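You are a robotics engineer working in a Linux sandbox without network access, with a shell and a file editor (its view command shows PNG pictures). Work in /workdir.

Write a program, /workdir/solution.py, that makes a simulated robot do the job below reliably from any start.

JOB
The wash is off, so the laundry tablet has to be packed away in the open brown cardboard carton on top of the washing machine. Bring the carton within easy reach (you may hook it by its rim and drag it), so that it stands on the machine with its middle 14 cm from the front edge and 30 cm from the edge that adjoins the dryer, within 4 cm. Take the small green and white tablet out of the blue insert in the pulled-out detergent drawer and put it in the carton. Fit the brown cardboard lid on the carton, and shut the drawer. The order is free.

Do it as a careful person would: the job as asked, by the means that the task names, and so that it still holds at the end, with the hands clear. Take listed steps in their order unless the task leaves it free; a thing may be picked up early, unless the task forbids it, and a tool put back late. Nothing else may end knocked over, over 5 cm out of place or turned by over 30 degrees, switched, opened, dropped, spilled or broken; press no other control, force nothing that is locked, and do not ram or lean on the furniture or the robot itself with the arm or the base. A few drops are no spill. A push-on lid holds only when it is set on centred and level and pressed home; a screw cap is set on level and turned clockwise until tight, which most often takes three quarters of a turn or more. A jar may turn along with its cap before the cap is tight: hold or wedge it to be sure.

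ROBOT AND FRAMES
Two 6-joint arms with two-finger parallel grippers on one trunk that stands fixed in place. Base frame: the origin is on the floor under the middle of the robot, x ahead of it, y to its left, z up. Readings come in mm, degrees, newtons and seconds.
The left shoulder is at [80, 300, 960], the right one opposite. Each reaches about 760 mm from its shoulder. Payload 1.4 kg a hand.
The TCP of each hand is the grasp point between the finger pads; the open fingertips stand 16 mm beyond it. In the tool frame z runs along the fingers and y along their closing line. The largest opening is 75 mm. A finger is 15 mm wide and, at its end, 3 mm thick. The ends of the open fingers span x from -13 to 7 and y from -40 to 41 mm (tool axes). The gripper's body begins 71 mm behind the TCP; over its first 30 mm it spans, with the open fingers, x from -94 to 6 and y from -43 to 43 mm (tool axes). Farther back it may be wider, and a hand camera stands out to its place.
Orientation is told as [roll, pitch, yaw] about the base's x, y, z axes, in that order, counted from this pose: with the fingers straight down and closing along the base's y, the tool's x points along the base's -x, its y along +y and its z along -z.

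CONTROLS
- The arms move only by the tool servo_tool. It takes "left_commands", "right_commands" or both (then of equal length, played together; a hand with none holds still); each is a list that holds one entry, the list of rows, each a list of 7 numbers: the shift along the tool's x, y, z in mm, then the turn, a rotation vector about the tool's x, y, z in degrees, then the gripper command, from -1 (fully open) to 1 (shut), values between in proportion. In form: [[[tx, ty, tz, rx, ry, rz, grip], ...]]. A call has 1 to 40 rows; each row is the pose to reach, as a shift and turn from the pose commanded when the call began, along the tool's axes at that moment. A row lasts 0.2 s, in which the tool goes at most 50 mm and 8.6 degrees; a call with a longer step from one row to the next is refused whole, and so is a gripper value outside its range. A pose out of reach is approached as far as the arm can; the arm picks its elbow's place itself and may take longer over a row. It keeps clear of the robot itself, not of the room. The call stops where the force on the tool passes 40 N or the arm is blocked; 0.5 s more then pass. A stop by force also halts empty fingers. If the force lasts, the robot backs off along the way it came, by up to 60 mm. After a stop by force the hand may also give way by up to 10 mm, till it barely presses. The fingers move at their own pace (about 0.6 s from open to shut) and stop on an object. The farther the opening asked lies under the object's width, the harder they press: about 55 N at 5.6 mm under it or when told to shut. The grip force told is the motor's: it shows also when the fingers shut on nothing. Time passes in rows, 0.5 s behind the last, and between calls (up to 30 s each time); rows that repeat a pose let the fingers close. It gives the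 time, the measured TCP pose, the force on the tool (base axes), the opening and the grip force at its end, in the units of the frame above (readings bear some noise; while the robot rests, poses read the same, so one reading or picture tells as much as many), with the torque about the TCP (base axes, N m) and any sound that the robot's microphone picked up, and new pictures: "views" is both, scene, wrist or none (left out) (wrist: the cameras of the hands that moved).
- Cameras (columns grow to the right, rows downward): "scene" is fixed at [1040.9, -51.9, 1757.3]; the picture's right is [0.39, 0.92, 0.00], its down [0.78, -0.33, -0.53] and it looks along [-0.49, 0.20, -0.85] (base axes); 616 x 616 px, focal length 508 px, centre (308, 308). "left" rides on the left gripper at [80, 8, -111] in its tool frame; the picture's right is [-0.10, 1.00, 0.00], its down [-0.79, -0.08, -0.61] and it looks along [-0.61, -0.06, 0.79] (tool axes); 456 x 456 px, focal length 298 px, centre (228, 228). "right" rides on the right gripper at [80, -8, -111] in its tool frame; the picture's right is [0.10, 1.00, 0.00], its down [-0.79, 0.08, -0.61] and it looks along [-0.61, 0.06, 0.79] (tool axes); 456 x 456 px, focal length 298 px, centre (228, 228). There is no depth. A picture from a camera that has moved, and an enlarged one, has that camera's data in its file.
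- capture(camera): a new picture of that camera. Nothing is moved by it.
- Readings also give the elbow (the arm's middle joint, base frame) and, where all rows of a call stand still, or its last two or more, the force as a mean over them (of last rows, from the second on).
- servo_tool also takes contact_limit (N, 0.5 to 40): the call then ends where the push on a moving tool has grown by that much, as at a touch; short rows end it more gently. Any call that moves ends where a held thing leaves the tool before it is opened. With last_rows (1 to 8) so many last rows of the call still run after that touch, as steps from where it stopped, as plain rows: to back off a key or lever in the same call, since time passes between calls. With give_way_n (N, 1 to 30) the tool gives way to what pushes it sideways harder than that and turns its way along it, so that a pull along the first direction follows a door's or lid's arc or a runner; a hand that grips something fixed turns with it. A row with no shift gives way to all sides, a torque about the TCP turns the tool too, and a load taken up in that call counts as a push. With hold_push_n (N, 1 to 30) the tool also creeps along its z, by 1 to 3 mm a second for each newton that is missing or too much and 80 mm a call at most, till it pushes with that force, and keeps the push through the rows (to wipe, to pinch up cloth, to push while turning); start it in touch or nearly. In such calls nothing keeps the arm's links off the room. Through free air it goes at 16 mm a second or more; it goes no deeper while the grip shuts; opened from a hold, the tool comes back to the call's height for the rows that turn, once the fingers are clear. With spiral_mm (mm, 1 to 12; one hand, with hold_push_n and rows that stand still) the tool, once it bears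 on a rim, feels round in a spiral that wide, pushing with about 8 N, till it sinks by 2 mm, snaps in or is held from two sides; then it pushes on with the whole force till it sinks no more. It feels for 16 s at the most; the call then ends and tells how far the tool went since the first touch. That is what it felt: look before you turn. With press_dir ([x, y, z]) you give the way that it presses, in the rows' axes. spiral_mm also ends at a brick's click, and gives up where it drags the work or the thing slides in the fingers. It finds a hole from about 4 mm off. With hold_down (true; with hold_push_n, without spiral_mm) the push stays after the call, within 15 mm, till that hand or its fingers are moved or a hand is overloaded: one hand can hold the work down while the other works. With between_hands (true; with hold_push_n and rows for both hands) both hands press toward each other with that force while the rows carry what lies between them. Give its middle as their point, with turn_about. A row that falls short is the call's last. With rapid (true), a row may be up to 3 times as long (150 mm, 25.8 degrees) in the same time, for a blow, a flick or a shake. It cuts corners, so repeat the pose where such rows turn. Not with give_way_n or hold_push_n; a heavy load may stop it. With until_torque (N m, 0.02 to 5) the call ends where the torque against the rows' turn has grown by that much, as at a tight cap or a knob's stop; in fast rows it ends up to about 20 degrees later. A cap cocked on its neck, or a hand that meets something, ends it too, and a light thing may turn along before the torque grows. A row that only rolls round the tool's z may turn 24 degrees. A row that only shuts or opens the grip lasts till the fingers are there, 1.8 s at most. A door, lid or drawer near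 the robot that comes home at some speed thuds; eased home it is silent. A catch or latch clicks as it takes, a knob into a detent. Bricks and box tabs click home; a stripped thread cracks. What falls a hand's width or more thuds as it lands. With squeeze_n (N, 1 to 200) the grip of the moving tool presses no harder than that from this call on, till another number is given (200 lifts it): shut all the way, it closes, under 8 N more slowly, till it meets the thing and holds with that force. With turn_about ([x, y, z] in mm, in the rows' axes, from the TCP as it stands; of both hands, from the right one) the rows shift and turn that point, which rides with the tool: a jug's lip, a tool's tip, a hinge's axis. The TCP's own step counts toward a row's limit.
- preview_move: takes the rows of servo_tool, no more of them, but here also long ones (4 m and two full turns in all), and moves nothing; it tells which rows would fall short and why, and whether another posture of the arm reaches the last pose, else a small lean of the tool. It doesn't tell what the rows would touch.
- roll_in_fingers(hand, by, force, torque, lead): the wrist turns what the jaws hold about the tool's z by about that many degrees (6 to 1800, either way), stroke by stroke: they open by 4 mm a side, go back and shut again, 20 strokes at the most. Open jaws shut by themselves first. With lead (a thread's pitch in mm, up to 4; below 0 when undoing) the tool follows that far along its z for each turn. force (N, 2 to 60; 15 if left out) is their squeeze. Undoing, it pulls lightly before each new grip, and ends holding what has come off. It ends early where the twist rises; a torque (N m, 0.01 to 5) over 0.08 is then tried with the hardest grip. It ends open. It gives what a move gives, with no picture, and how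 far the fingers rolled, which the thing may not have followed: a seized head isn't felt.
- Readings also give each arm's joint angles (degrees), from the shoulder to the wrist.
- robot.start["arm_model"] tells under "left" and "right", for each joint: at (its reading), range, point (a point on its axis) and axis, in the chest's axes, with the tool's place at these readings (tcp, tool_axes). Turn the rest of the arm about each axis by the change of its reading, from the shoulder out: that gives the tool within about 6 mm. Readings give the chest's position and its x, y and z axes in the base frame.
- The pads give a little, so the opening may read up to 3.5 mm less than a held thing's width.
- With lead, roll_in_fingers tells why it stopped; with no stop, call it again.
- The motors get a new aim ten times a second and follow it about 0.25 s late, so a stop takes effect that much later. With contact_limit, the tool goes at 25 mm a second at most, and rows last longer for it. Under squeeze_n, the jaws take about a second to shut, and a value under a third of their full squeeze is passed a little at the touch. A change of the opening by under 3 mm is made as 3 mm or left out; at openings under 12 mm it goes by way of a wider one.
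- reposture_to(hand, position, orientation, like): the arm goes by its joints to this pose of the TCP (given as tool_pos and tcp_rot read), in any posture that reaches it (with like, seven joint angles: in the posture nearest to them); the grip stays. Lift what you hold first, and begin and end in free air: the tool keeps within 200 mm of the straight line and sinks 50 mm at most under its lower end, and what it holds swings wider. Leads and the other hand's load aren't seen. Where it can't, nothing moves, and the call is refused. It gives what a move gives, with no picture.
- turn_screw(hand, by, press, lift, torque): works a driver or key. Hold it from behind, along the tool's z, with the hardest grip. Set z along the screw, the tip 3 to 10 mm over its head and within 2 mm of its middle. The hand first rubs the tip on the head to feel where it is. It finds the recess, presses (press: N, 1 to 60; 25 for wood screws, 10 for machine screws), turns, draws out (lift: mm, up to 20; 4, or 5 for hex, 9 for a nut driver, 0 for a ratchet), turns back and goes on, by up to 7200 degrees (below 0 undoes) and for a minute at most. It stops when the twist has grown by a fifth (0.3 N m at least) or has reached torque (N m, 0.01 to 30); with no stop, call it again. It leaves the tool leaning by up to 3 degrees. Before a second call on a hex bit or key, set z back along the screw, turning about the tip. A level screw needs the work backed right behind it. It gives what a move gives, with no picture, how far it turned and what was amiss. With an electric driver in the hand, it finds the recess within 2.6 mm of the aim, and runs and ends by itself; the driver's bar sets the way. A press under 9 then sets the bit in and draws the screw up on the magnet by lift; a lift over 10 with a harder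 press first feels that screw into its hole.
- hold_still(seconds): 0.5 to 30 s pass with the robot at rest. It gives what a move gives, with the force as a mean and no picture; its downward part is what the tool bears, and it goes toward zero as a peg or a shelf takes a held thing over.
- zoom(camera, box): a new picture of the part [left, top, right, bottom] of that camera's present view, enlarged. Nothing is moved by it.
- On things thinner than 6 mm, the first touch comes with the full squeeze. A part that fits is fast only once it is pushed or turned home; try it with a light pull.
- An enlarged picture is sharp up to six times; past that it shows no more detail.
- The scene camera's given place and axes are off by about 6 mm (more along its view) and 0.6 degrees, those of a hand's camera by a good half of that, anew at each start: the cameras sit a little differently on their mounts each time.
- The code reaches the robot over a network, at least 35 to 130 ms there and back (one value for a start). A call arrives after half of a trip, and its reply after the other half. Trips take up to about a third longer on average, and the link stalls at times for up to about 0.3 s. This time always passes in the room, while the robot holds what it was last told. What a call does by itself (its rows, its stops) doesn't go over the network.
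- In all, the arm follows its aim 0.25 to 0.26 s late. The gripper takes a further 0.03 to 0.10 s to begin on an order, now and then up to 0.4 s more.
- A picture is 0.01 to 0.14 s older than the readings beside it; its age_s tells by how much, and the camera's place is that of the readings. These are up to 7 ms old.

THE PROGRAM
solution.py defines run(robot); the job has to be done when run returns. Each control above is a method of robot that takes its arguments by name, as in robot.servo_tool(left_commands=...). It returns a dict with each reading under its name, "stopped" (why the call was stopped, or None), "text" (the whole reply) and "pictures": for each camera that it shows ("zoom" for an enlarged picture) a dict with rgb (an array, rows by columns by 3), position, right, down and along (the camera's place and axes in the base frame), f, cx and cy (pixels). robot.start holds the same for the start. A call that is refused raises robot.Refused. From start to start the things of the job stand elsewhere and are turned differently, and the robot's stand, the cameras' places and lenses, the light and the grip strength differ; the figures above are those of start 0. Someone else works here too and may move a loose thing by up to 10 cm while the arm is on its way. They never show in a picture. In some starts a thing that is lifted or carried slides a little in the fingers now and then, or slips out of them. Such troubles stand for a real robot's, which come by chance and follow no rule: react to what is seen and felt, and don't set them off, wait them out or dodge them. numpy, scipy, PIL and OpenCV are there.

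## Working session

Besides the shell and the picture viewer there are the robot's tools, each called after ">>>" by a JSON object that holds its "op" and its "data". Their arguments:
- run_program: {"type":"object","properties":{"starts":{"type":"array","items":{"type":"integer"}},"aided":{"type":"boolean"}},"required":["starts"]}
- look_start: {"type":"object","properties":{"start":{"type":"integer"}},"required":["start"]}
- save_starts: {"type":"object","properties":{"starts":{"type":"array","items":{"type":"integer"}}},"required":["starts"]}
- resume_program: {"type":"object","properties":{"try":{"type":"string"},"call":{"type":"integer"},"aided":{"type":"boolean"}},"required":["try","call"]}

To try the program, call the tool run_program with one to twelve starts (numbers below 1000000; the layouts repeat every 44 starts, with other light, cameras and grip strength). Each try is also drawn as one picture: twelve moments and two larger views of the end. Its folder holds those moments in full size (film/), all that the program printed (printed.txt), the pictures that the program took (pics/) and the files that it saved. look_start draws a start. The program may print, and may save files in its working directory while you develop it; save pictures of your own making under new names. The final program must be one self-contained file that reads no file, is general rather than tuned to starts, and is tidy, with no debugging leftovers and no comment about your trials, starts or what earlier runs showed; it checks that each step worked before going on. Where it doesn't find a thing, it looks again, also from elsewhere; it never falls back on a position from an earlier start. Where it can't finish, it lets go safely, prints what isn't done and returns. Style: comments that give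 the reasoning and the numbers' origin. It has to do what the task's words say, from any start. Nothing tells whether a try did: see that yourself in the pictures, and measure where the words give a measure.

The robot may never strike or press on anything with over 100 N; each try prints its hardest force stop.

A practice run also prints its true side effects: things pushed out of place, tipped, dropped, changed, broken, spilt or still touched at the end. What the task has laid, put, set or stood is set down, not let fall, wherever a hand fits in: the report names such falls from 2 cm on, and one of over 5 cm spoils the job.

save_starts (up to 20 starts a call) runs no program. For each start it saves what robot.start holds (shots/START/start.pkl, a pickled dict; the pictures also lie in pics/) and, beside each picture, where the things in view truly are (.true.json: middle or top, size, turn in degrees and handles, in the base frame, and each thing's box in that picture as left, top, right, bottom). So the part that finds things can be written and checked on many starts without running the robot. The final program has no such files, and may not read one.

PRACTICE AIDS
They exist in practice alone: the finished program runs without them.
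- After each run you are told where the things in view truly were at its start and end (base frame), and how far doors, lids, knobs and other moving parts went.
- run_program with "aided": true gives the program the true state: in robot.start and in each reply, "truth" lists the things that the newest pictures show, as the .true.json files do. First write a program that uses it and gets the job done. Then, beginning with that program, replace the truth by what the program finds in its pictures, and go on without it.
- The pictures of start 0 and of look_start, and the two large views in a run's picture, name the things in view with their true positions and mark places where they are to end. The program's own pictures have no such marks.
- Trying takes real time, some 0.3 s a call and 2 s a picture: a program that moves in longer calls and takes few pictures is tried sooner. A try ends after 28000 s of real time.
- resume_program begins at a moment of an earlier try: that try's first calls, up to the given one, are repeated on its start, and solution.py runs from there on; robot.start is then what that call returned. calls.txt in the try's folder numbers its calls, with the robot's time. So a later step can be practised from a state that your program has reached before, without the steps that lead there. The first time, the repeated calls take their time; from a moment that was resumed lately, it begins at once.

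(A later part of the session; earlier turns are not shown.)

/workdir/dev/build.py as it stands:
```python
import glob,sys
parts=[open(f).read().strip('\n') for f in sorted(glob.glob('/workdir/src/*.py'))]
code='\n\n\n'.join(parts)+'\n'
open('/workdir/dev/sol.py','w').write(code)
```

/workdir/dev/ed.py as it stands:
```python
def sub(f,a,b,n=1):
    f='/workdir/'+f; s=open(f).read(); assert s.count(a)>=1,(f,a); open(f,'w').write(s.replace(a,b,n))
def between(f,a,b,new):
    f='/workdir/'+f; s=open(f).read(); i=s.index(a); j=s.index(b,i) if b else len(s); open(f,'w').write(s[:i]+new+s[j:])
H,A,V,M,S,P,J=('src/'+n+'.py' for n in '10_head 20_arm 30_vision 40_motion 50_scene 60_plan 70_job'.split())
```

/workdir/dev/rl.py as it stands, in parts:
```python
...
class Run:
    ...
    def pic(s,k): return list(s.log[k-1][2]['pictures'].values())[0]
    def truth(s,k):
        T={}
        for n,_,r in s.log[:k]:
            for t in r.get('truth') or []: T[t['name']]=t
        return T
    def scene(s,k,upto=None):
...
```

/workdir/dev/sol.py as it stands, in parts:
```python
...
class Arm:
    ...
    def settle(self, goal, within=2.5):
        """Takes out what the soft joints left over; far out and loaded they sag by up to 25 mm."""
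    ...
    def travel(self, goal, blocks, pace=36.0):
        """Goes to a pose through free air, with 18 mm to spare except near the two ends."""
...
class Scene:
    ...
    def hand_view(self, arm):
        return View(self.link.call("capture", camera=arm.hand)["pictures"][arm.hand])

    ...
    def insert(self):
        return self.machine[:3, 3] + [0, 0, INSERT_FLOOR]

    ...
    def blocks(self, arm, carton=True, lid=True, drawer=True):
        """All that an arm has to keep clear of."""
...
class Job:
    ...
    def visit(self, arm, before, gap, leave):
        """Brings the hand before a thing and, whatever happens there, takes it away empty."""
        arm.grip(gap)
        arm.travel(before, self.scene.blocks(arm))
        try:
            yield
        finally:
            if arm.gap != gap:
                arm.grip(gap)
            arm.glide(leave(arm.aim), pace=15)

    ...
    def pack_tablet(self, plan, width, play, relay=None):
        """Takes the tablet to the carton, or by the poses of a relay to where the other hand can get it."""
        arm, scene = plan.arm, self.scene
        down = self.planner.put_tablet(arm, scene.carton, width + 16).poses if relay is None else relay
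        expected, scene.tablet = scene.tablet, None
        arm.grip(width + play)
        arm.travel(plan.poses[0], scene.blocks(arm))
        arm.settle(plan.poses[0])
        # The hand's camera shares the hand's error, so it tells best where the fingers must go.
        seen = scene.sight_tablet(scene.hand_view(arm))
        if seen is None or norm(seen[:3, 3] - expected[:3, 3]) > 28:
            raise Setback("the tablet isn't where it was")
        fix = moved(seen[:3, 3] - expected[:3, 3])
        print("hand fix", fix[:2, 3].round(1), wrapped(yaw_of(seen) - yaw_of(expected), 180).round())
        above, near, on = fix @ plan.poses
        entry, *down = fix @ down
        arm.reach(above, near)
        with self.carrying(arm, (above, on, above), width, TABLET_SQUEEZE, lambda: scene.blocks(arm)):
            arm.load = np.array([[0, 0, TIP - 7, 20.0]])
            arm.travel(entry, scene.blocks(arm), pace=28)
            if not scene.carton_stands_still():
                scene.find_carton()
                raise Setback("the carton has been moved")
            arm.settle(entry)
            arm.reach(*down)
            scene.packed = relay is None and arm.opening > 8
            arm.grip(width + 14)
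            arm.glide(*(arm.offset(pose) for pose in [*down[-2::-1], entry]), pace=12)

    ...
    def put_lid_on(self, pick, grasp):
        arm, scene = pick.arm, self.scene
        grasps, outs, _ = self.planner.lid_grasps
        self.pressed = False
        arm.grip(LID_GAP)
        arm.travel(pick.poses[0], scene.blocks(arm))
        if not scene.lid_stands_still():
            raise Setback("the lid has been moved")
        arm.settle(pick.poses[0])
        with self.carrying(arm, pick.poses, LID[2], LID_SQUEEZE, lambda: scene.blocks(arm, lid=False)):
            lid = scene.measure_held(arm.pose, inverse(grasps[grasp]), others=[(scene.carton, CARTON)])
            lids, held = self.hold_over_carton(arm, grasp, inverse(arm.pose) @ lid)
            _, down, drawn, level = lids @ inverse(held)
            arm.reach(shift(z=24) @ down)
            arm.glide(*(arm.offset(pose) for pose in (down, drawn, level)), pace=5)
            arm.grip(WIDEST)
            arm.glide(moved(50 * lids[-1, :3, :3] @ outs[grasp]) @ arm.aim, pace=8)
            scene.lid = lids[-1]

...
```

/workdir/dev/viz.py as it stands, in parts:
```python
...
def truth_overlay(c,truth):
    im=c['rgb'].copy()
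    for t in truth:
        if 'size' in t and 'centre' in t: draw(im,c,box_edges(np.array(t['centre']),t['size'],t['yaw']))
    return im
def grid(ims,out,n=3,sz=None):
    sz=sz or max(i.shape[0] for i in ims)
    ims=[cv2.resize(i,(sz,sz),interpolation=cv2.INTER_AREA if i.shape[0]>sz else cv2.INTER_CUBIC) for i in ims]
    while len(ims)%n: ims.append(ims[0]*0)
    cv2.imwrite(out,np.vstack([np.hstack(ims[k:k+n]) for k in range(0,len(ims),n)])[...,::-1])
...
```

```bash
cd /workdir; cat dev/exp.py | head -50; cat dev/viz.py | head -60; cat dev/pics.py
```

```text
import wrap, sol
from sol import *
def work(job):
    sc=job.scene; job.stand_back(); sc.survey(); job.next_step_log=None
    def show(w):
        sc.measure_covered([sc.carton]); T=job.link.robot.T
        print(w,(inverse(sc.carton)@sc.lid)[:3,3].round(),round(tilt_of(sc.lid),1),'truth',T['lid']['centre'],T['lid']['tilt'],T['carton']['centre'])
    show('start'); low=sc.low_sides()[0]
    lid=sc.lid@turn('z',180*(sc.lid[:3,0]@sc.carton[:3,0]<0))
    spot=placed(lid,[-low*(LID/2-14)+[0,0,12.5]])[0]
    arm=job.arms['left']; touch=tip_at(spot,pointing(bearing('left',spot),48))
    print(arm_joints('left',touch).round())
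    with job.visit(arm,shift(z=30)@touch,0,lambda t:shift(z=70)@t):
        arm.reach(shift(z=14)@touch); c=arm.offset(touch)
        for d in (10,20,30,40):
            arm.glide(shift(z=-d)@c,pace=6); show((d,arm.force.round(),(arm.pose[:3,3]-touch[:3,3]).round()))
            if sc.seated: break
    show('end')
def run(robot):
    sol.Job.work=work; wrap.run(robot)
import numpy as np, cv2, pickle
from kin import *
def proj(c,P):
    d=np.asarray(P,float)-c['position']; z=d@c['along']
    return np.stack([c['cx']+c['f']*(d@c['right'])/z,c['cy']+c['f']*(d@c['down'])/z],-1),z
def box_edges(cen,size,yaw):
    s=np.array(size)/2; R=rz(yaw); E=[]
    for ax in range(3):
        for a in(-1,1):
            for b in(-1,1):
                v=np.zeros(3); v[(ax+1)%3]=a; v[(ax+2)%3]=b; u=np.zeros(3); u[ax]=1
                E.append([cen+R@((v-u)*s),cen+R@((v+u)*s)])
    return E
def draw(im,c,E,col=(255,0,0),sc=1):
    for a,b in E:
        P=np.linspace(a,b,20); uv,z=proj(c,P); uv=uv[z>20]
        if len(uv)>1: cv2.polylines(im,[np.round((uv*sc-0.5)*16).clip(-1e6,1e6).astype(np.int32)],False,col,1,cv2.LINE_AA,4)
def truth_overlay(c,truth):
    im=c['rgb'].copy()
    for t in truth:
        if 'size' in t and 'centre' in t: draw(im,c,box_edges(np.array(t['centre']),t['size'],t['yaw']))
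    return im
def grid(ims,out,n=3,sz=None):
    sz=sz or max(i.shape[0] for i in ims)
    ims=[cv2.resize(i,(sz,sz),interpolation=cv2.INTER_AREA if i.shape[0]>sz else cv2.INTER_CUBIC) for i in ims]
    while len(ims)%n: ims.append(ims[0]*0)
    cv2.imwrite(out,np.vstack([np.hstack(ims[k:k+n]) for k in range(0,len(ims),n)])[...,::-1])
import json
def load(i):
    s=pickle.load(open(f'/workdir/shots/{i}/start.pkl','rb'))
    T={t['name']:t for t in json.load(open(f'/workdir/shots/{i}/pics/000_scene.true.json'))['things']}
    return s,T
import sys,pickle,glob
sys.path.insert(0,'/workdir/dev')
import viz
d=glob.glob(f'/workdir/runs/{int(sys.argv[1]):03d}_*')[0]
log=pickle.load(open(d+'/log.pkl','rb'))
ims=[list(log[int(k)-1][2]['pictures'].values())[0]['rgb'] for k in sys.argv[2:]]
viz.grid(ims,'/tmp/p.png',n=min(len(ims),3 if len(ims)!=4 else 2),sz=616 if len(ims)<5 else 480)
```

```bash
cd /workdir/dev; cat > /tmp/e.py <<'EOF'
from ed import *
# temporary: hand pictures at every hover
sub(J,'''        arm.travel(before, self.scene.blocks(arm))
        try:
            yield''','''        arm.travel(before, self.scene.blocks(arm))
        self.scene.hand_view(arm)
        try:
            yield''')
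sub(J,'''        arm.settle(pick.poses[0])
''','''        arm.settle(pick.poses[0])
        scene.hand_view(arm)
''')
sub(J,'''            arm.settle(entry)
''','''            arm.settle(entry)
            scene.hand_view(arm)
''')
EOF
cp -r ../src /tmp/src_022; python3 /tmp/e.py 2>&1 || PYTHONPATH=/workdir/dev:$PYTHONPATH python3 /tmp/e.py; python3 build.py; grep -n "hand_view" sol.py
```

```text
Traceback (most recent call last):
  File "/tmp/e.py", line 1, in <module>
    from ed import *
ModuleNotFoundError: No module named 'ed'
843:    def hand_view(self, arm):
1712:        self.scene.hand_view(arm)
1732:                scene.note_tablet(scene.sight_tablet(scene.hand_view(plan.arm)))
1853:        seen = scene.sight_tablet(scene.hand_view(arm))
1868:            scene.hand_view(arm)
1909:        scene.hand_view(arm)
```

>>> {"op": "run_program", "data": {"starts": [38,13,6,7], "aided": true}}

```text
start 38: the program ran to its end; ended at 341 s after 235 calls; force stops 0; side effects: none; picture: runs/023_start38/film.png
truly, at the start (base frame, mm): keepsake box middle [766.0, 364.0, 898.0], turned 11.0 degrees; washing machine top top [640.0, 210.0, 850.0], turned -90.0 degrees; laundry tablet middle [454.0, -108.0, 754.0], turned -90.0 degrees; keepsake box lid middle [460.0, 246.0, 862.0], turned -6.0 degrees; washing machine detergent drawer middle [454.0, -133.0, 763.0], slid to 170.0 (shut 0.0, open 170.0); detergent insert middle [454.0, -108.0, 766.0], turned 0.0 degrees; washing machine programme dial middle [632.0, -31.0, 779.0], turned to 0.0 degrees (shut 0.0, open 300.0)
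truly, at the end (base frame, mm): keepsake box middle [633.0, 133.0, 898.0], turned 42.0 degrees; washing machine top top [640.0, 210.0, 850.0], turned -90.0 degrees; keepsake box lid middle [635.0, 133.0, 936.0], turned 42.0 degrees; washing machine detergent drawer middle [454.0, 37.0, 763.0], slid to -0.0 (shut 0.0, open 170.0)
truly, parts that move: washing machine detergent drawer slides from 0 (shut) to 170 (open) mm: 170 at the start, -0 to 170 on the way, -0 at the end; washing machine programme dial turns from 0 (shut) to 300 (open) degrees: 0 at the start, 0 to 0 on the way, 0 at the end; washing machine start key slides from 0 (shut) to 2 (open) mm: -0 at the start, -0 to -0 on the way, -0 at the end; washing machine power key slides from 0 (shut) to 2 (open) mm: -0 at the start, -0 to -0 on the way, -0 at the end; washing machine door turns from 0 (shut) to 125 (open) degrees: 0 at the start, 0 to 0 on the way, 0 at the end
[10] C(311,474,10) L(1,356,-6) carton[0.5, 2.8, 0.0, -0.6] lid[-2.9, 3.1, 0.5, 0.5] tablet[2.1, -0.5, 0.0, -0.0] -> drag_carton left c2 dip33 to (209,289,52) 0s
[28] C(213,292,53) L(1,355,-7) carton[0.4, 0.9, 0.0, -0.1] lid[-2.8, 1.8, 0.5, -0.5] tablet[2.3, -0.5, 0.0, -0.1] -> pack_tablet left c15 dip64 0s
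hand fix [-1.7  7.6] -5.0
[51] C(213,292,53) L(1,355,-6) carton[0.3, 0.9, 0.0, -0.1] lid[-3.1, 2.1, 0.5, -0.4] -> shut_drawer right c6 dip30 0s
drawer 1.5 [ -8.  -19.    5.5]
[74] C(213,292,53) L(0,356,-6) carton[0.3, 1.0, 0.0, -0.1] lid[-3.9, 3.3, 0.5, 0.3] -> slide_lid left c0 dip78 to (-37,370,-6) 1s
[91] C(213,292,53) L(-40,375,-6) carton[0.4, 0.9, 0.0, -0.1] lid[-3.6, 3.8, 0.5, 0.5] -> drag_carton left c2 dip51 to (166,242,38) 1s
[107] C(167,243,39) L(-37,373,-6) carton[-0.4, 1.7, 0.0, -0.2] lid[-0.2, 1.8, 0.5, 0.4] -> put_lid_on right c7 dip12 1s
Setback: stopped in row 4 (right hand): the held thing left the tool; the commanded pose is now the measured one
[122] C(167,243,39) L(-31,375,-4) carton[-0.4, 1.8, 0.0, -0.2] lid[-1.5, 1.7, 0.5, -0.2] -> put_lid_on right c7 dip12 1s
Setback: stopped in row 4 (right hand): the held thing left the tool; the commanded pose is now the measured one
[137] C(167,243,39) L(-23,374,-4) carton[-0.4, 1.8, 0.0, -0.2] lid[-0.9, 1.1, 0.5, 0.0] -> put_lid_on right c18 dip12 1s
Setback: the fingers missed
[151] C(167,243,39) L(-18,375,-3) carton[-0.5, 1.8, 0.0, -0.2] lid[-0.7, 1.5, 0.5, 0.4] -> slide_lid left c0 dip78 to (-37,370,-3) 1s
[171] C(167,243,39) L(-36,369,-3) carton[-0.4, 1.7, 0.0, -0.2] lid[-1.5, 2.4, 0.5, 0.4] -> put_lid_on right c6 dip12 1s
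Setback: the fingers missed
[185] C(167,243,39) L(-27,366,-4) carton[-0.3, 1.7, 0.0, -0.2] lid[2.2, 0.3, 0.5, 0.2] -> put_lid_on right c9 dip12 1s
held change [16.2  8.4 15.8 -1.5 -5.3 -1.8]
[209] C(172,237,41) L(149,213,41) carton[1.5, 0.9, 0.0, 0.3] lid[1.6, -0.7, -0.9, -0.0] -> nudge_lid right c0 dip4 0s
stroke 41 [-22.  -3.  47.] 7.5
[223] C(176,240,41) L(180,239,41) carton[0.9, 0.6, 0.0, -0.6] lid[2.5, -0.8, 0.1, -0.6] -> press_lid left c5 dip52 0s
[235] C(178,240,41) L(182,238,41) carton[0.9, 0.4, 0.0, -0.6] lid[3.0, -1.5, 0.5, -0.6] -> None  0s
Done.

start 13: the program ran to its end; ended at 228 s after 182 calls; force stops 0; side effects: tablet on the floor; picture: runs/023_start13/film.png
truly, at the start (base frame, mm): keepsake box middle [758.0, 208.0, 898.0], turned 20.0 degrees; washing machine top top [690.0, 210.0, 850.0], turned -90.0 degrees; laundry tablet middle [504.0, -108.0, 754.0], turned -90.0 degrees; keepsake box lid middle [509.0, 178.0, 862.0], turned 46.0 degrees; washing machine detergent drawer middle [504.0, -133.0, 763.0], slid to 170.0 (shut 0.0, open 170.0); detergent insert middle [504.0, -108.0, 766.0], turned 0.0 degrees; washing machine programme dial middle [682.0, -31.0, 779.0], turned to 0.0 degrees (shut 0.0, open 300.0)
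truly, at the end (base frame, mm): keepsake box middle [700.0, 296.0, 898.0], turned -14.0 degrees; washing machine top top [690.0, 210.0, 850.0], turned -90.0 degrees; keepsake box lid middle [509.0, 178.0, 862.0], turned 46.0 degrees; washing machine detergent drawer middle [504.0, -133.0, 763.0], slid to 170.0 (shut 0.0, open 170.0); detergent insert middle [504.0, -107.0, 766.0], turned 0.0 degrees; washing machine programme dial middle [682.0, -31.0, 779.0], turned to 0.0 degrees (shut 0.0, open 300.0); washing machine start key middle [877.0, -23.0, 775.0], slid to -0.0 (shut 0.0, open 2.0); washing machine door middle [688.0, -39.0, 510.0], turned to 0.0 degrees (shut 0.0, open 125.0); laundry soap bar middle [910.0, 135.0, 864.0], turned -90.0 degrees; washing machine power key middle [932.0, -23.0, 775.0], slid to -0.0 (shut 0.0, open 2.0)
truly, parts that move: washing machine detergent drawer slides from 0 (shut) to 170 (open) mm: 170 at the start, 170 to 170 on the way, 170 at the end; washing machine programme dial turns from 0 (shut) to 300 (open) degrees: 0 at the start, 0 to 0 on the way, 0 at the end; washing machine start key slides from 0 (shut) to 2 (open) mm: -0 at the start, -0 to -0 on the way, -0 at the end; washing machine power key slides from 0 (shut) to 2 (open) mm: -0 at the start, -0 to -0 on the way, -0 at the end; washing machine drum turns from 0 (shut) to 360 (open) degrees: 0 at the start, 0 to 0 on the way, 0 at the end; washing machine door turns from 0 (shut) to 125 (open) degrees: 0 at the start, 0 to 0 on the way, 0 at the end
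[10] C(253,317,20) L(4,286,46) carton[1.0, 0.0, 0.0, -0.2] lid[0.4, 0.1, 0.5, 0.3] tablet[2.1, -1.1, 0.0, -0.6] -> drag_carton left c2 dip33 to (202,416,-10) 0s
[31] C(199,416,-11) L(4,286,46) carton[1.1, 0.7, 0.0, 0.4] lid[0.5, 0.0, 0.5, 0.3] tablet[2.2, -1.1, 0.0, -0.7] -> pack_tablet left c19 dip52 0s
hand fix [ 24.6 -11.2] 2.0
Setback: something holds the hand back
[49] C(199,416,-11) L(4,286,46) carton[1.1, 0.7, 0.0, 0.4] lid[0.5, 0.0, 0.5, 0.3] tablet[2.2, -1.0, 0.0, -0.8] -> pack_tablet left c19 dip52 0s
hand fix [ 22.3 -11.3] 3.0
Setback: servo_tool was refused: row 1 steps farther than a row can; nothing moved
[79] C(195,405,-14) L(4,286,46) carton[1.2, 0.1, 0.0, 0.1] lid[0.5, -0.0, 0.5, 0.3] tabletNone -> seek_tablet  0s
Setback: the tablet isn't to be seen
[97] C(195,405,-14) L(4,286,46) carton[1.1, 0.2, 0.0, 0.1] lid[0.3, 0.1, 0.5, 0.3] tabletNone -> seek_tablet  0s
Setback: the tablet isn't to be seen
[115] C(195,405,-14) L(4,286,46) carton[1.0, 0.4, 0.0, 0.1] lid[0.4, 0.1, 0.5, 0.3] tabletNone -> seek_tablet  0s
Setback: the tablet isn't to be seen
[133] C(195,405,-14) L(4,286,46) carton[0.9, 0.3, 0.0, 0.1] lid[0.2, 0.1, 0.5, 0.3] tabletNone -> seek_tablet  0s
Setback: the tablet isn't to be seen
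[151] C(195,405,-14) L(4,286,46) carton[0.9, 0.4, 0.0, 0.1] lid[0.8, -0.1, 0.5, 0.2] tabletNone -> seek_tablet  0s
Setback: the tablet isn't to be seen
[169] C(195,405,-14) L(4,286,46) carton[1.2, 0.2, 0.0, 0.1] lid[0.3, 0.1, 0.5, 0.3] tabletNone -> seek_tablet  0s
Setback: the tablet isn't to be seen
Not done: the tablet isn't in the carton; the drawer isn't shut; the lid isn't home; the carton isn't in its place

start 6: the program ran to its end; ended at 235 s after 177 calls; force stops 0; side effects: none; picture: runs/023_start6/film.png
truly, at the start (base frame, mm): keepsake box middle [732.0, 395.0, 898.0], turned -19.0 degrees; washing machine top top [590.0, 260.0, 850.0], turned -90.0 degrees; laundry tablet middle [404.0, -58.0, 754.0], turned -90.0 degrees; keepsake box lid middle [411.0, 251.0, 862.0], turned 13.0 degrees; washing machine detergent drawer middle [404.0, -83.0, 763.0], slid to 170.0 (shut 0.0, open 170.0); detergent insert middle [404.0, -58.0, 766.0], turned 0.0 degrees; washing machine programme dial middle [582.0, 19.0, 779.0], turned to 0.0 degrees (shut 0.0, open 300.0)
truly, at the end (base frame, mm): keepsake box middle [588.0, 180.0, 898.0], turned -49.0 degrees; keepsake box lid middle [590.0, 180.0, 936.0], turned -49.0 degrees; washing machine detergent drawer middle [404.0, 87.0, 763.0], slid to -0.0 (shut 0.0, open 170.0)
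truly, parts that move: washing machine detergent drawer slides from 0 (shut) to 170 (open) mm: 170 at the start, -0 to 170 on the way, -0 at the end; washing machine programme dial turns from 0 (shut) to 300 (open) degrees: 0 at the start, 0 to 0 on the way, 0 at the end; washing machine start key slides from 0 (shut) to 2 (open) mm: -0 at the start, -0 to -0 on the way, -0 at the end; washing machine power key slides from 0 (shut) to 2 (open) mm: -0 at the start, -0 to -0 on the way, -0 at the end; washing machine door turns from 0 (shut) to 125 (open) degrees: 0 at the start, 0 to 0 on the way, 0 at the end
[10] C(328,456,-19) L(6,310,13) carton[-0.8, 4.7, 0.0, -0.3] lid[-1.4, 3.0, 0.5, 0.5] tablet[0.3, -0.3, 0.0, -0.3] -> drag_carton left c2 dip39 to (229,433,-19) 0s
[31] C(228,437,-20) L(6,310,14) carton[-1.1, 5.1, 0.0, 0.3] lid[-1.5, 3.2, 0.5, 0.6] tablet[0.3, -0.1, 0.0, 0.2] -> pack_tablet left c10 dip76 0s
hand fix [4.6 6.8] -0.0
[50] C(229,437,-20) L(6,310,14) carton[-0.9, 4.8, 0.0, 0.2] lid[-1.5, 3.0, 0.5, 0.5] -> shut_drawer right c6 dip30 0s
drawer -2.4 [ -6.9 -30.5  16.7]
[79] C(229,437,-20) L(6,311,13) carton[-1.0, 4.8, 0.0, 0.3] lid[-1.5, 3.3, 0.5, 0.5] -> slide_lid left c0 dip78 to (-57,370,13) 1s
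Setback: the lid has been moved
[88] C(228,437,-20) L(52,226,14) carton[-1.1, 5.1, 0.0, 0.3] lid[-0.5, 2.0, 0.5, -0.4] -> slide_lid left c0 dip78 to (-57,370,14) 1s
[109] C(229,437,-20) L(-58,375,14) carton[-0.9, 4.5, 0.0, 0.2] lid[-2.5, 4.1, 0.5, -0.2] -> drag_carton left c1 dip57 to (165,241,-50) 0s
[127] C(166,238,-51) L(-58,375,14) carton[-1.6, 3.2, 0.0, 0.2] lid[-2.0, 3.3, 0.5, -0.5] -> put_lid_on right c8 dip12 1s
held change [-7.6 -4.7  0.3  1.6 -0.4  0.5]
[149] C(173,233,-49) L(155,210,-49) carton[-1.9, 3.4, 0.0, -0.3] lid[0.7, -0.1, -1.1, 0.2] -> nudge_lid right c0 dip4 0s
stroke 37 [-5. 20. 45.] 11.1
[163] C(183,239,-50) L(184,240,-49) carton[-1.5, 2.9, 0.0, -0.5] lid[-0.9, 4.3, -3.7, -0.1] -> press_lid left c3 dip65 0s
[177] C(183,239,-50) L(184,241,-49) carton[-1.4, 2.8, 0.0, -0.6] lid[-1.9, 4.7, -4.0, -0.1] -> None  0s
Done.

start 7: the program ran to its end; ended at 262 s after 196 calls; force stops 0; side effects: none; picture: runs/023_start7/film.png
truly, at the start (base frame, mm): keepsake box middle [746.0, 403.0, 898.0], turned 6.0 degrees; washing machine top top [640.0, 310.0, 850.0], turned -90.0 degrees; laundry tablet middle [454.0, -8.0, 754.0], turned -90.0 degrees; keepsake box lid middle [440.0, 443.0, 862.0], turned 61.0 degrees; washing machine detergent drawer middle [454.0, -33.0, 763.0], slid to 170.0 (shut 0.0, open 170.0); detergent insert middle [454.0, -8.0, 766.0], turned 0.0 degrees; washing machine programme dial middle [632.0, 69.0, 779.0], turned to 0.0 degrees (shut 0.0, open 300.0); laundry soap bar middle [818.0, 210.0, 864.0], turned -90.0 degrees
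truly, at the end (base frame, mm): keepsake box middle [629.0, 226.0, 898.0], turned 36.0 degrees; washing machine top top [640.0, 310.0, 850.0], turned -90.0 degrees; keepsake box lid middle [632.0, 225.0, 936.0], turned 36.0 degrees; washing machine detergent drawer middle [454.0, 136.0, 763.0], slid to 0.2 (shut 0.0, open 170.0)
truly, parts that move: washing machine detergent drawer slides from 0 (shut) to 170 (open) mm: 170 at the start, -0 to 170 on the way, 0.2 at the end; washing machine programme dial turns from 0 (shut) to 300 (open) degrees: 0 at the start, 0 to 0 on the way, 0 at the end; washing machine start key slides from 0 (shut) to 2 (open) mm: -0 at the start, -0 to -0 on the way, -0 at the end; washing machine power key slides from 0 (shut) to 2 (open) mm: -0 at the start, -0 to -0 on the way, -0 at the end; washing machine door turns from 0 (shut) to 125 (open) degrees: 0 at the start, 0 to 0 on the way, 0 at the end
[10] C(292,411,6) L(-14,451,61) carton[0.8, 0.8, 0.0, 0.0] lid[0.7, 1.1, 0.5, -0.0] tablet[1.6, 0.1, 0.0, -0.6] -> drag_carton left c2 dip33 to (165,240,36) 0s
[32] C(165,242,37) L(-14,451,61) carton[0.9, 0.0, 0.0, -0.3] lid[1.0, 1.1, 0.5, 0.1] tablet[1.5, -0.0, 0.0, 0.4] -> pack_tablet left c10 dip76 0s
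hand fix [-1.2 -8.2] -2.0
Setback: the carton has been moved
[60] C(207,323,35) L(-14,452,61) carton[0.3, 0.1, 0.0, 0.2] lid[0.8, 1.1, 0.5, 0.0] tablet[1.4, -0.3, 0.0, -0.2] -> pack_tablet left c12 dip76 0s
hand fix [-0.3 -8.4] -1.0
[86] C(196,320,35) L(-14,451,61) carton[0.9, 0.5, 0.0, -0.5] lid[1.1, 1.1, 0.5, 0.1] -> shut_drawer right c5 dip20 0s
drawer -3.3 [ -7.8 -16.5   6.2]
[108] C(196,320,35) L(-14,451,61) carton[0.9, 0.5, 0.0, -0.5] lid[1.0, 1.0, 0.5, 0.1] -> slide_lid left c1 dip78 to (-67,400,61) 1s
[126] C(196,320,35) L(-65,396,61) carton[0.8, 0.5, 0.0, -0.5] lid[0.5, 0.8, 0.5, -0.3] -> drag_carton left c2 dip57 to (165,240,35) 1s
[146] C(163,237,35) L(-65,396,61) carton[0.9, 0.6, 0.0, -0.5] lid[0.4, 0.8, 0.5, -0.3] -> put_lid_on right c5 dip12 0s
held change [-5.1  8.2 -7.6 -2.6  3.1  2. ]
[168] C(170,229,36) L(147,211,36) carton[0.6, -0.4, 0.0, 0.0] lid[2.0, 0.4, -0.2, 0.2] -> nudge_lid right c0 dip4 0s
stroke 37 [-8. -1. 48.] 6.8
[182] C(175,233,36) L(177,233,36) carton[1.1, -0.3, 0.0, -0.2] lid[1.1, 0.3, -0.6, -0.3] -> press_lid left c5 dip52 0s
[196] C(175,233,36) L(177,233,36) carton[1.4, -0.4, 0.0, -0.2] lid[0.5, 0.2, -0.4, -0.3] -> None  0s
Done.
```

```bash
cd /workdir; sed -n 32,78p runs/023_start13/trace.txt | cut -c1-260
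```

```text
32 pack_tablet.grip.play l x1 t36.3 [271.2, 299.8, 1088.3] [0.0, -35.4, 0.0] F[-1.1, 2.1, -0.8] gap 54.5 0.0  
33 pack_tablet.travel.play l x24 t41.7 [483.3, -109.2, 827.4] [-0.9, -38.4, -0.2] F[2.9, -3.7, 1.6] gap 54.5 0.1  
34 pack_tablet.settle.glide.play l x1 t42.5 [481.8, -107.8, 817.4] [0.4, -37.8, -0.9] F[-7.0, 8.0, -0.5] gap 54.5 0.1  
35 pack_tablet.settle.glide.play l x1 t43.2 [482.4, -108.6, 818.7] [0.2, -37.9, -0.8] F[0.3, 0.1, 0.2] gap 54.5 0.1  
36 pack_tablet.hand_view 
37 pack_tablet.reach.glide.play l x9 t45.3 [509.4, -121.2, 808.7] [-0.5, -38.7, -0.1] F[-2.9, 4.0, 0.3] gap 54.5 0.0  ['left hand out of reach, approached as far as the arm can: row 7 (row 7: the arm is stretched; short by 8.0 mm and 0.0 degrees)']
38 pack_tablet.reach.settle.glide.play l x3 t46.6 [512.3, -119.6, 794.5] [-0.1, -38.5, -0.7] F[-4.7, 4.6, 2.0] gap 54.5 0.0  ['left hand out of reach, approached as far as the arm can: row 3 (row 3: the arm is stretched; short by 8.0 mm and 0.0 degrees)']
39 pack_tablet.reach.settle.glide.play l x1 t47.4 [512.9, -118.8, 791.3] [-0.1, -38.3, -0.6] F[-3.0, 3.7, 1.0] gap 54.5 0.1  ['left hand out of reach, approached as far as the arm can: row 1 (row 1: the arm is stretched; short by 7.0 mm and 0.0 degrees)']
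40 pack_tablet.reach.settle.glide.play l x1 t48.1 [513.0, -118.2, 788.1] [0.0, -38.1, -0.7] F[0.1, -1.4, 1.1] gap 54.5 0.0  ['left hand out of reach, approached as far as the arm can: row 1 (row 1: the arm is stretched; short by 5.0 mm and 0.0 degrees)']
41 pack_tablet.carrying.reach.glide.play l x4 t49.1 [514.5, -116.0, 781.6] [0.2, -37.9, -0.6] F[-2.8, 2.2, 1.0] gap 54.5 0.2  ['left hand out of reach, approached as far as the arm can: row 2 (row 2: the arm is stretched; short by 8.0 mm and 0.0 degrees)']
42 pack_tablet.carrying.reach.settle.glide.play l x2 t49.9 [517.0, -117.7, 782.4] [-0.5, -38.4, -0.2] F[-0.2, -1.5, 1.6] gap 54.5 0.1  ['left hand out of reach, approached as far as the arm can: row 1 (row 1: the arm is stretched; short by 7.0 mm and 0.0 degre
43 pack_tablet.carrying.reach.settle.glide.play l x2 t50.8 [516.8, -116.7, 773.2] [0.0, -38.1, -0.5] F[2.4, -3.3, -0.5] gap 54.5 0.0  ['left hand out of reach, approached as far as the arm can: row 1 (row 1: the arm is stretched; short by 5.0 mm and 0.0 degree
44 pack_tablet.carrying.reach.settle.glide.play l x2 t51.5 [517.5, -116.4, 772.2] [-0.1, -38.2, -0.5] F[2.3, -1.6, 0.2] gap 54.5 0.0  ['left hand out of reach, approached as far as the arm can: row 1 (row 1: the arm is stretched; short by 4.0 mm and 0.0 degree
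45 stand_back.travel.play l x25 t57.2 [278.2, 300.0, 1089.5] [0.7, -34.4, -0.5] F[0.0, -0.9, 1.4] gap 54.5 0.1  
46 survey.wide_view 
47 survey.measure_apart.measure.close_view 
48 survey.measure_apart.measure.close_view 
49 find_tablet.close_view 
50 pack_tablet.grip.play l x1 t58.9 [278.2, 299.9, 1089.5] [0.7, -34.4, -0.5] F[0.9, 0.4, 1.1] gap 54.5 0.0  
51 pack_tablet.travel.play l x24 t64.2 [481.9, -106.2, 819.3] [0.0, -36.9, -1.4] F[-3.8, 5.5, 0.1] gap 54.5 0.0  
52 pack_tablet.settle.glide.play l x1 t65.0 [484.1, -108.6, 820.6] [-0.1, -38.2, -0.8] F[0.9, -0.6, 0.7] gap 54.5 0.1  
53 pack_tablet.hand_view 
54 pack_tablet.reach.glide.play l x8 t67.3 [511.3, -121.3, 789.7] [-0.1, -38.6, -0.3] F[-2.7, 1.7, 1.2] gap 54.5 0.2  ['left hand out of reach, approached as far as the arm can: row 8 (row 8: the arm is stretched; short by 8.0 mm and 0.0 degrees)']
55 pack_tablet.reach.settle.glide.play l x1 t68.1 [511.7, -115.1, 772.8] [0.8, -37.5, -1.1] F[5.6, -5.8, -0.7] gap 54.5 0.0  
56 pack_tablet.reach.settle.glide.play l x2 t68.9 [511.6, -115.0, 772.5] [0.9, -37.5, -1.1] F[2.6, -3.6, 0.4] gap 54.5 0.1  ['left hand out of reach, approached as far as the arm can: row 1 (row 1: the arm is stretched; short by 7.0 mm and 0.0 degrees)']
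57 pack_tablet.reach.settle.glide.play l x2 t69.8 [515.6, -119.9, 791.0] [-0.5, -38.5, -0.6] F[-0.5, 0.0, 0.3] gap 54.5 0.1  ['left hand out of reach, approached as far as the arm can: row 2 (row 2: the arm is stretched; short by 5.0 mm and 0.0 degrees)']
58 pack_tablet.carrying.reach.glide.play l x4 t71.0 [516.3, -118.7, 778.3] [-0.3, -38.3, -0.6] F[-1.2, 0.1, 1.8] gap 54.5 0.0  ['left hand out of reach, approached as far as the arm can: row 3 (row 3: the arm is stretched; short by 8.0 mm and 0.0 degrees)']
59 pack_tablet.carrying.reach.settle.glide.play l x2 t72.0 [518.1, -118.2, 771.5] [-0.4, -38.4, -0.5] F[0.7, -1.2, 1.3] gap 54.5 0.1  ['left hand out of reach, approached as far as the arm can: row 2 (row 2: the arm is stretched; short by 9.0 mm and 0.0 degree
60 pack_tablet.carrying.reach.settle.glide.play l x1 t72.8 [518.3, -118.5, 771.2] [-0.5, -38.5, -0.5] F[-0.1, 0.0, 1.8] gap 54.5 0.0  ['left hand out of reach, approached as far as the arm can: row 1 (row 1: the arm is stretched; short by 6.0 mm and 0.0 degree
61 pack_tablet.carrying.reach.settle.glide.play l x1 t73.5 [518.5, -118.1, 766.5] [-0.2, -38.2, -0.7] F[-2.8, 1.5, 3.1] gap 54.5 0.0  ['left hand out of reach, approached as far as the arm can: row 1 (row 1: the arm is stretched; short by 8.0 mm and 0.0 degree
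62 pack_tablet.carrying.grip.play l x1 t75.4 [521.4, -120.6, 770.2] [-1.1, -38.9, -0.1] F[-1.2, 0.1, 3.5] gap 39.1 17.3   tablet ([505.0, -110.0, 754.0], -91.0, 0)
63 pack_tablet.carrying.glide.play l x6 t77.2 [502.0, -109.1, 793.5] [2.6, -35.6, -2.4] F[3.6, -4.0, -3.2] gap 39.1 16.8   tablet ([487.0, -97.0, 777.0], -91.0, 5)
64 pack_tablet.travel.play l x27 t83.3 [733.1, 269.0, 988.3] [-47.2, -17.6, 87.7] F[3.5, 0.3, 0.5] gap 39.1 17.4   tablet ([725.0, 251.0, 973.0], -20.0, 45)
65 pack_tablet.carton_stands_still.measure.close_view  tablet ([725.0, 251.0, 972.0], -20.0, 45)
66 pack_tablet.settle.glide.play l x1 t84.2 [734.1, 266.8, 985.5] [-47.2, -17.2, 87.9] F[-3.8, 0.3, 0.4] gap 39.1 16.8   tablet ([726.0, 251.0, 973.0], -19.0, 45)
67 pack_tablet.settle.glide.play l x1 t85.0 [734.1, 266.7, 985.8] [-47.2, -17.2, 87.9] F[-1.7, 0.0, -0.9] gap 39.1 17.0  ['left hand out of reach, approached as far as the arm can: row 1 (row 1: the arm is stretched; short by 6.0 mm and 0.0 degrees)']
68 pack_tablet.settle.glide.play l x1 t85.7 [734.7, 266.2, 988.3] [-47.6, -17.1, 88.2] F[2.3, 0.8, -0.2] gap 39.1 16.7  
69 pack_tablet.hand_view 
70 pack_tablet.reach.glide.play l x16 t87.4 [739.3, 266.0, 973.9] [-47.5, -16.1, 88.6] F[6.1, -0.2, 0.8] gap 39.3 16.8  ['left hand out of reach, approached as far as the arm can: row 5 (row 5: the arm is stretched; short by 7.0 mm and 1.0 degrees)'] tablet ([
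71 pack_tablet.reach.settle.glide.play l x9 t89.0 [735.1, 267.0, 937.9] [-43.2, -15.4, 87.5] F[1.5, -0.5, 1.3] gap 38.9 16.3  ['left hand out of reach, approached as far as the arm can: row 5 (row 5: the arm is stretched; short by 9.0 mm and 1.0 degrees)'] car
72 pack_tablet.reach.settle.glide.play l x6 t90.0 [729.2, 266.7, 913.2] [-39.9, -15.3, 86.5] F[2.6, -0.6, 0.0] gap 38.9 16.8  ['left hand out of reach, approached as far as the arm can: row 2 (row 2: the arm is stretched; short by 8.0 mm and 1.0 degrees)'] tab
73 pack_tablet.reach.settle.glide.play l x4 t90.9 [728.5, 266.0, 912.7] [-39.7, -15.0, 86.3] F[-3.4, -0.9, 0.0] gap 38.9 16.1  ['left hand out of reach, approached as far as the arm can: row 2 (row 2: the arm is stretched; short by 8.0 mm and 1.0 degrees)'] ca
74 pack_tablet.carrying.glide.play l x40 t91.8 [727.8, 265.4, 906.3] [-39.0, -14.9, 86.0] F[-6.0, 0.5, 1.0] gap 38.9 16.5  ['left hand out of reach, approached as far as the arm can: row 1 (row 1: the arm is stretched; short by 12.0 mm and 1.0 degrees)'] carto
75 stand_back.travel.play l x17 t95.9 [272.8, 304.1, 1086.4] [-0.4, -35.2, 0.4] F[2.3, -2.3, 2.2] gap 38.9 16.9   carton ([700.0, 296.0, 898.0], -14.0, 0) tablet ([253.0, 301.0, 1082.0], -90.0, 27)
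76 survey.wide_view 
77 survey.measure_apart.measure.close_view 
78 survey.measure_apart.measure.close_view 
```

```bash
cd /workdir/dev; grep -n "hand_view" ../runs/023_start*/trace.txt | grep -v seek | cut -c1-110
```

```text
../runs/023_start13/trace.txt:13:13 drag_carton.visit.hand_view 
../runs/023_start13/trace.txt:36:36 pack_tablet.hand_view 
../runs/023_start13/trace.txt:53:53 pack_tablet.hand_view 
../runs/023_start13/trace.txt:69:69 pack_tablet.hand_view 
../runs/023_start38/trace.txt:13:13 drag_carton.visit.hand_view 
../runs/023_start38/trace.txt:32:32 pack_tablet.hand_view 
../runs/023_start38/trace.txt:44:44 pack_tablet.hand_view 
../runs/023_start38/trace.txt:54:54 shut_drawer.visit.hand_view 
../runs/023_start38/trace.txt:77:77 slide_lid.pressing.visit.hand_view 
../runs/023_start38/trace.txt:94:94 drag_carton.visit.hand_view 
../runs/023_start38/trace.txt:112:112 put_lid_on.hand_view 
../runs/023_start38/trace.txt:127:127 put_lid_on.hand_view 
../runs/023_start38/trace.txt:142:142 put_lid_on.hand_view 
../runs/023_start38/trace.txt:154:154 slide_lid.pressing.visit.hand_view 
../runs/023_start38/trace.txt:176:176 put_lid_on.hand_view 
../runs/023_start38/trace.txt:190:190 put_lid_on.hand_view 
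../runs/023_start38/trace.txt:212:212 nudge_lid.visit.hand_view 
../runs/023_start38/trace.txt:226:226 press_lid.pressing.visit.hand_view 
../runs/023_start6/trace.txt:13:13 drag_carton.visit.hand_view 
../runs/023_start6/trace.txt:35:35 pack_tablet.hand_view 
../runs/023_start6/trace.txt:43:43 pack_tablet.hand_view 
../runs/023_start6/trace.txt:53:53 shut_drawer.visit.hand_view 
../runs/023_start6/trace.txt:82:82 slide_lid.pressing.visit.hand_view  lid ([440.0, 198.0, 863.0], 13.0, 0)
../runs/023_start6/trace.txt:91:91 slide_lid.pressing.visit.hand_view 
../runs/023_start6/trace.txt:112:112 drag_carton.visit.hand_view 
../runs/023_start6/trace.txt:132:132 put_lid_on.hand_view 
../runs/023_start6/trace.txt:152:152 nudge_lid.visit.hand_view 
../runs/023_start6/trace.txt:166:166 press_lid.pressing.visit.hand_view 
../runs/023_start7/trace.txt:13:13 drag_carton.visit.hand_view 
../runs/023_start7/trace.txt:36:36 pack_tablet.hand_view 
../runs/023_start7/trace.txt:64:64 pack_tablet.hand_view 
../runs/023_start7/trace.txt:75:75 pack_tablet.hand_view  tablet ([683.0, 311.0, 977.0], -147.0, 40)
../runs/023_start7/trace.txt:89:89 shut_drawer.visit.hand_view 
../runs/023_start7/trace.txt:111:111 slide_lid.pressing.visit.hand_view 
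../runs/023_start7/trace.txt:129:129 drag_carton.visit.hand_view 
../runs/023_start7/trace.txt:151:151 put_lid_on.hand_view 
../runs/023_start7/trace.txt:171:171 nudge_lid.visit.hand_view 
../runs/023_start7/trace.txt:185:185 press_lid.pressing.visit.hand_view 
```

```bash
cd /workdir/dev; cat > /tmp/g.py <<'EOF'
import sys; sys.path.insert(0,'/workdir/dev')
from rl import *
ims=[]
for name,ks in (('023_start38',(13,32,44,54,77,112,212,226)),('023_start7',(151,36,75,129))):
    r=Run(name)
    for k in ks:
        p=r.pic(k); T=r.truth(k)
        ims.append(viz.truth_overlay({**p,**{q:np.array(p[q]) for q in ('position','right','down','along')}},[t for n,t in T.items() if n in('keepsake box','keepsake box lid','laundry tablet','detergent insert')]))
viz.grid(ims,'/tmp/p.png',n=4,sz=400)
EOF
OMP_NUM_THREADS=1 python3 /tmp/g.py
```

```text
(no output)
```

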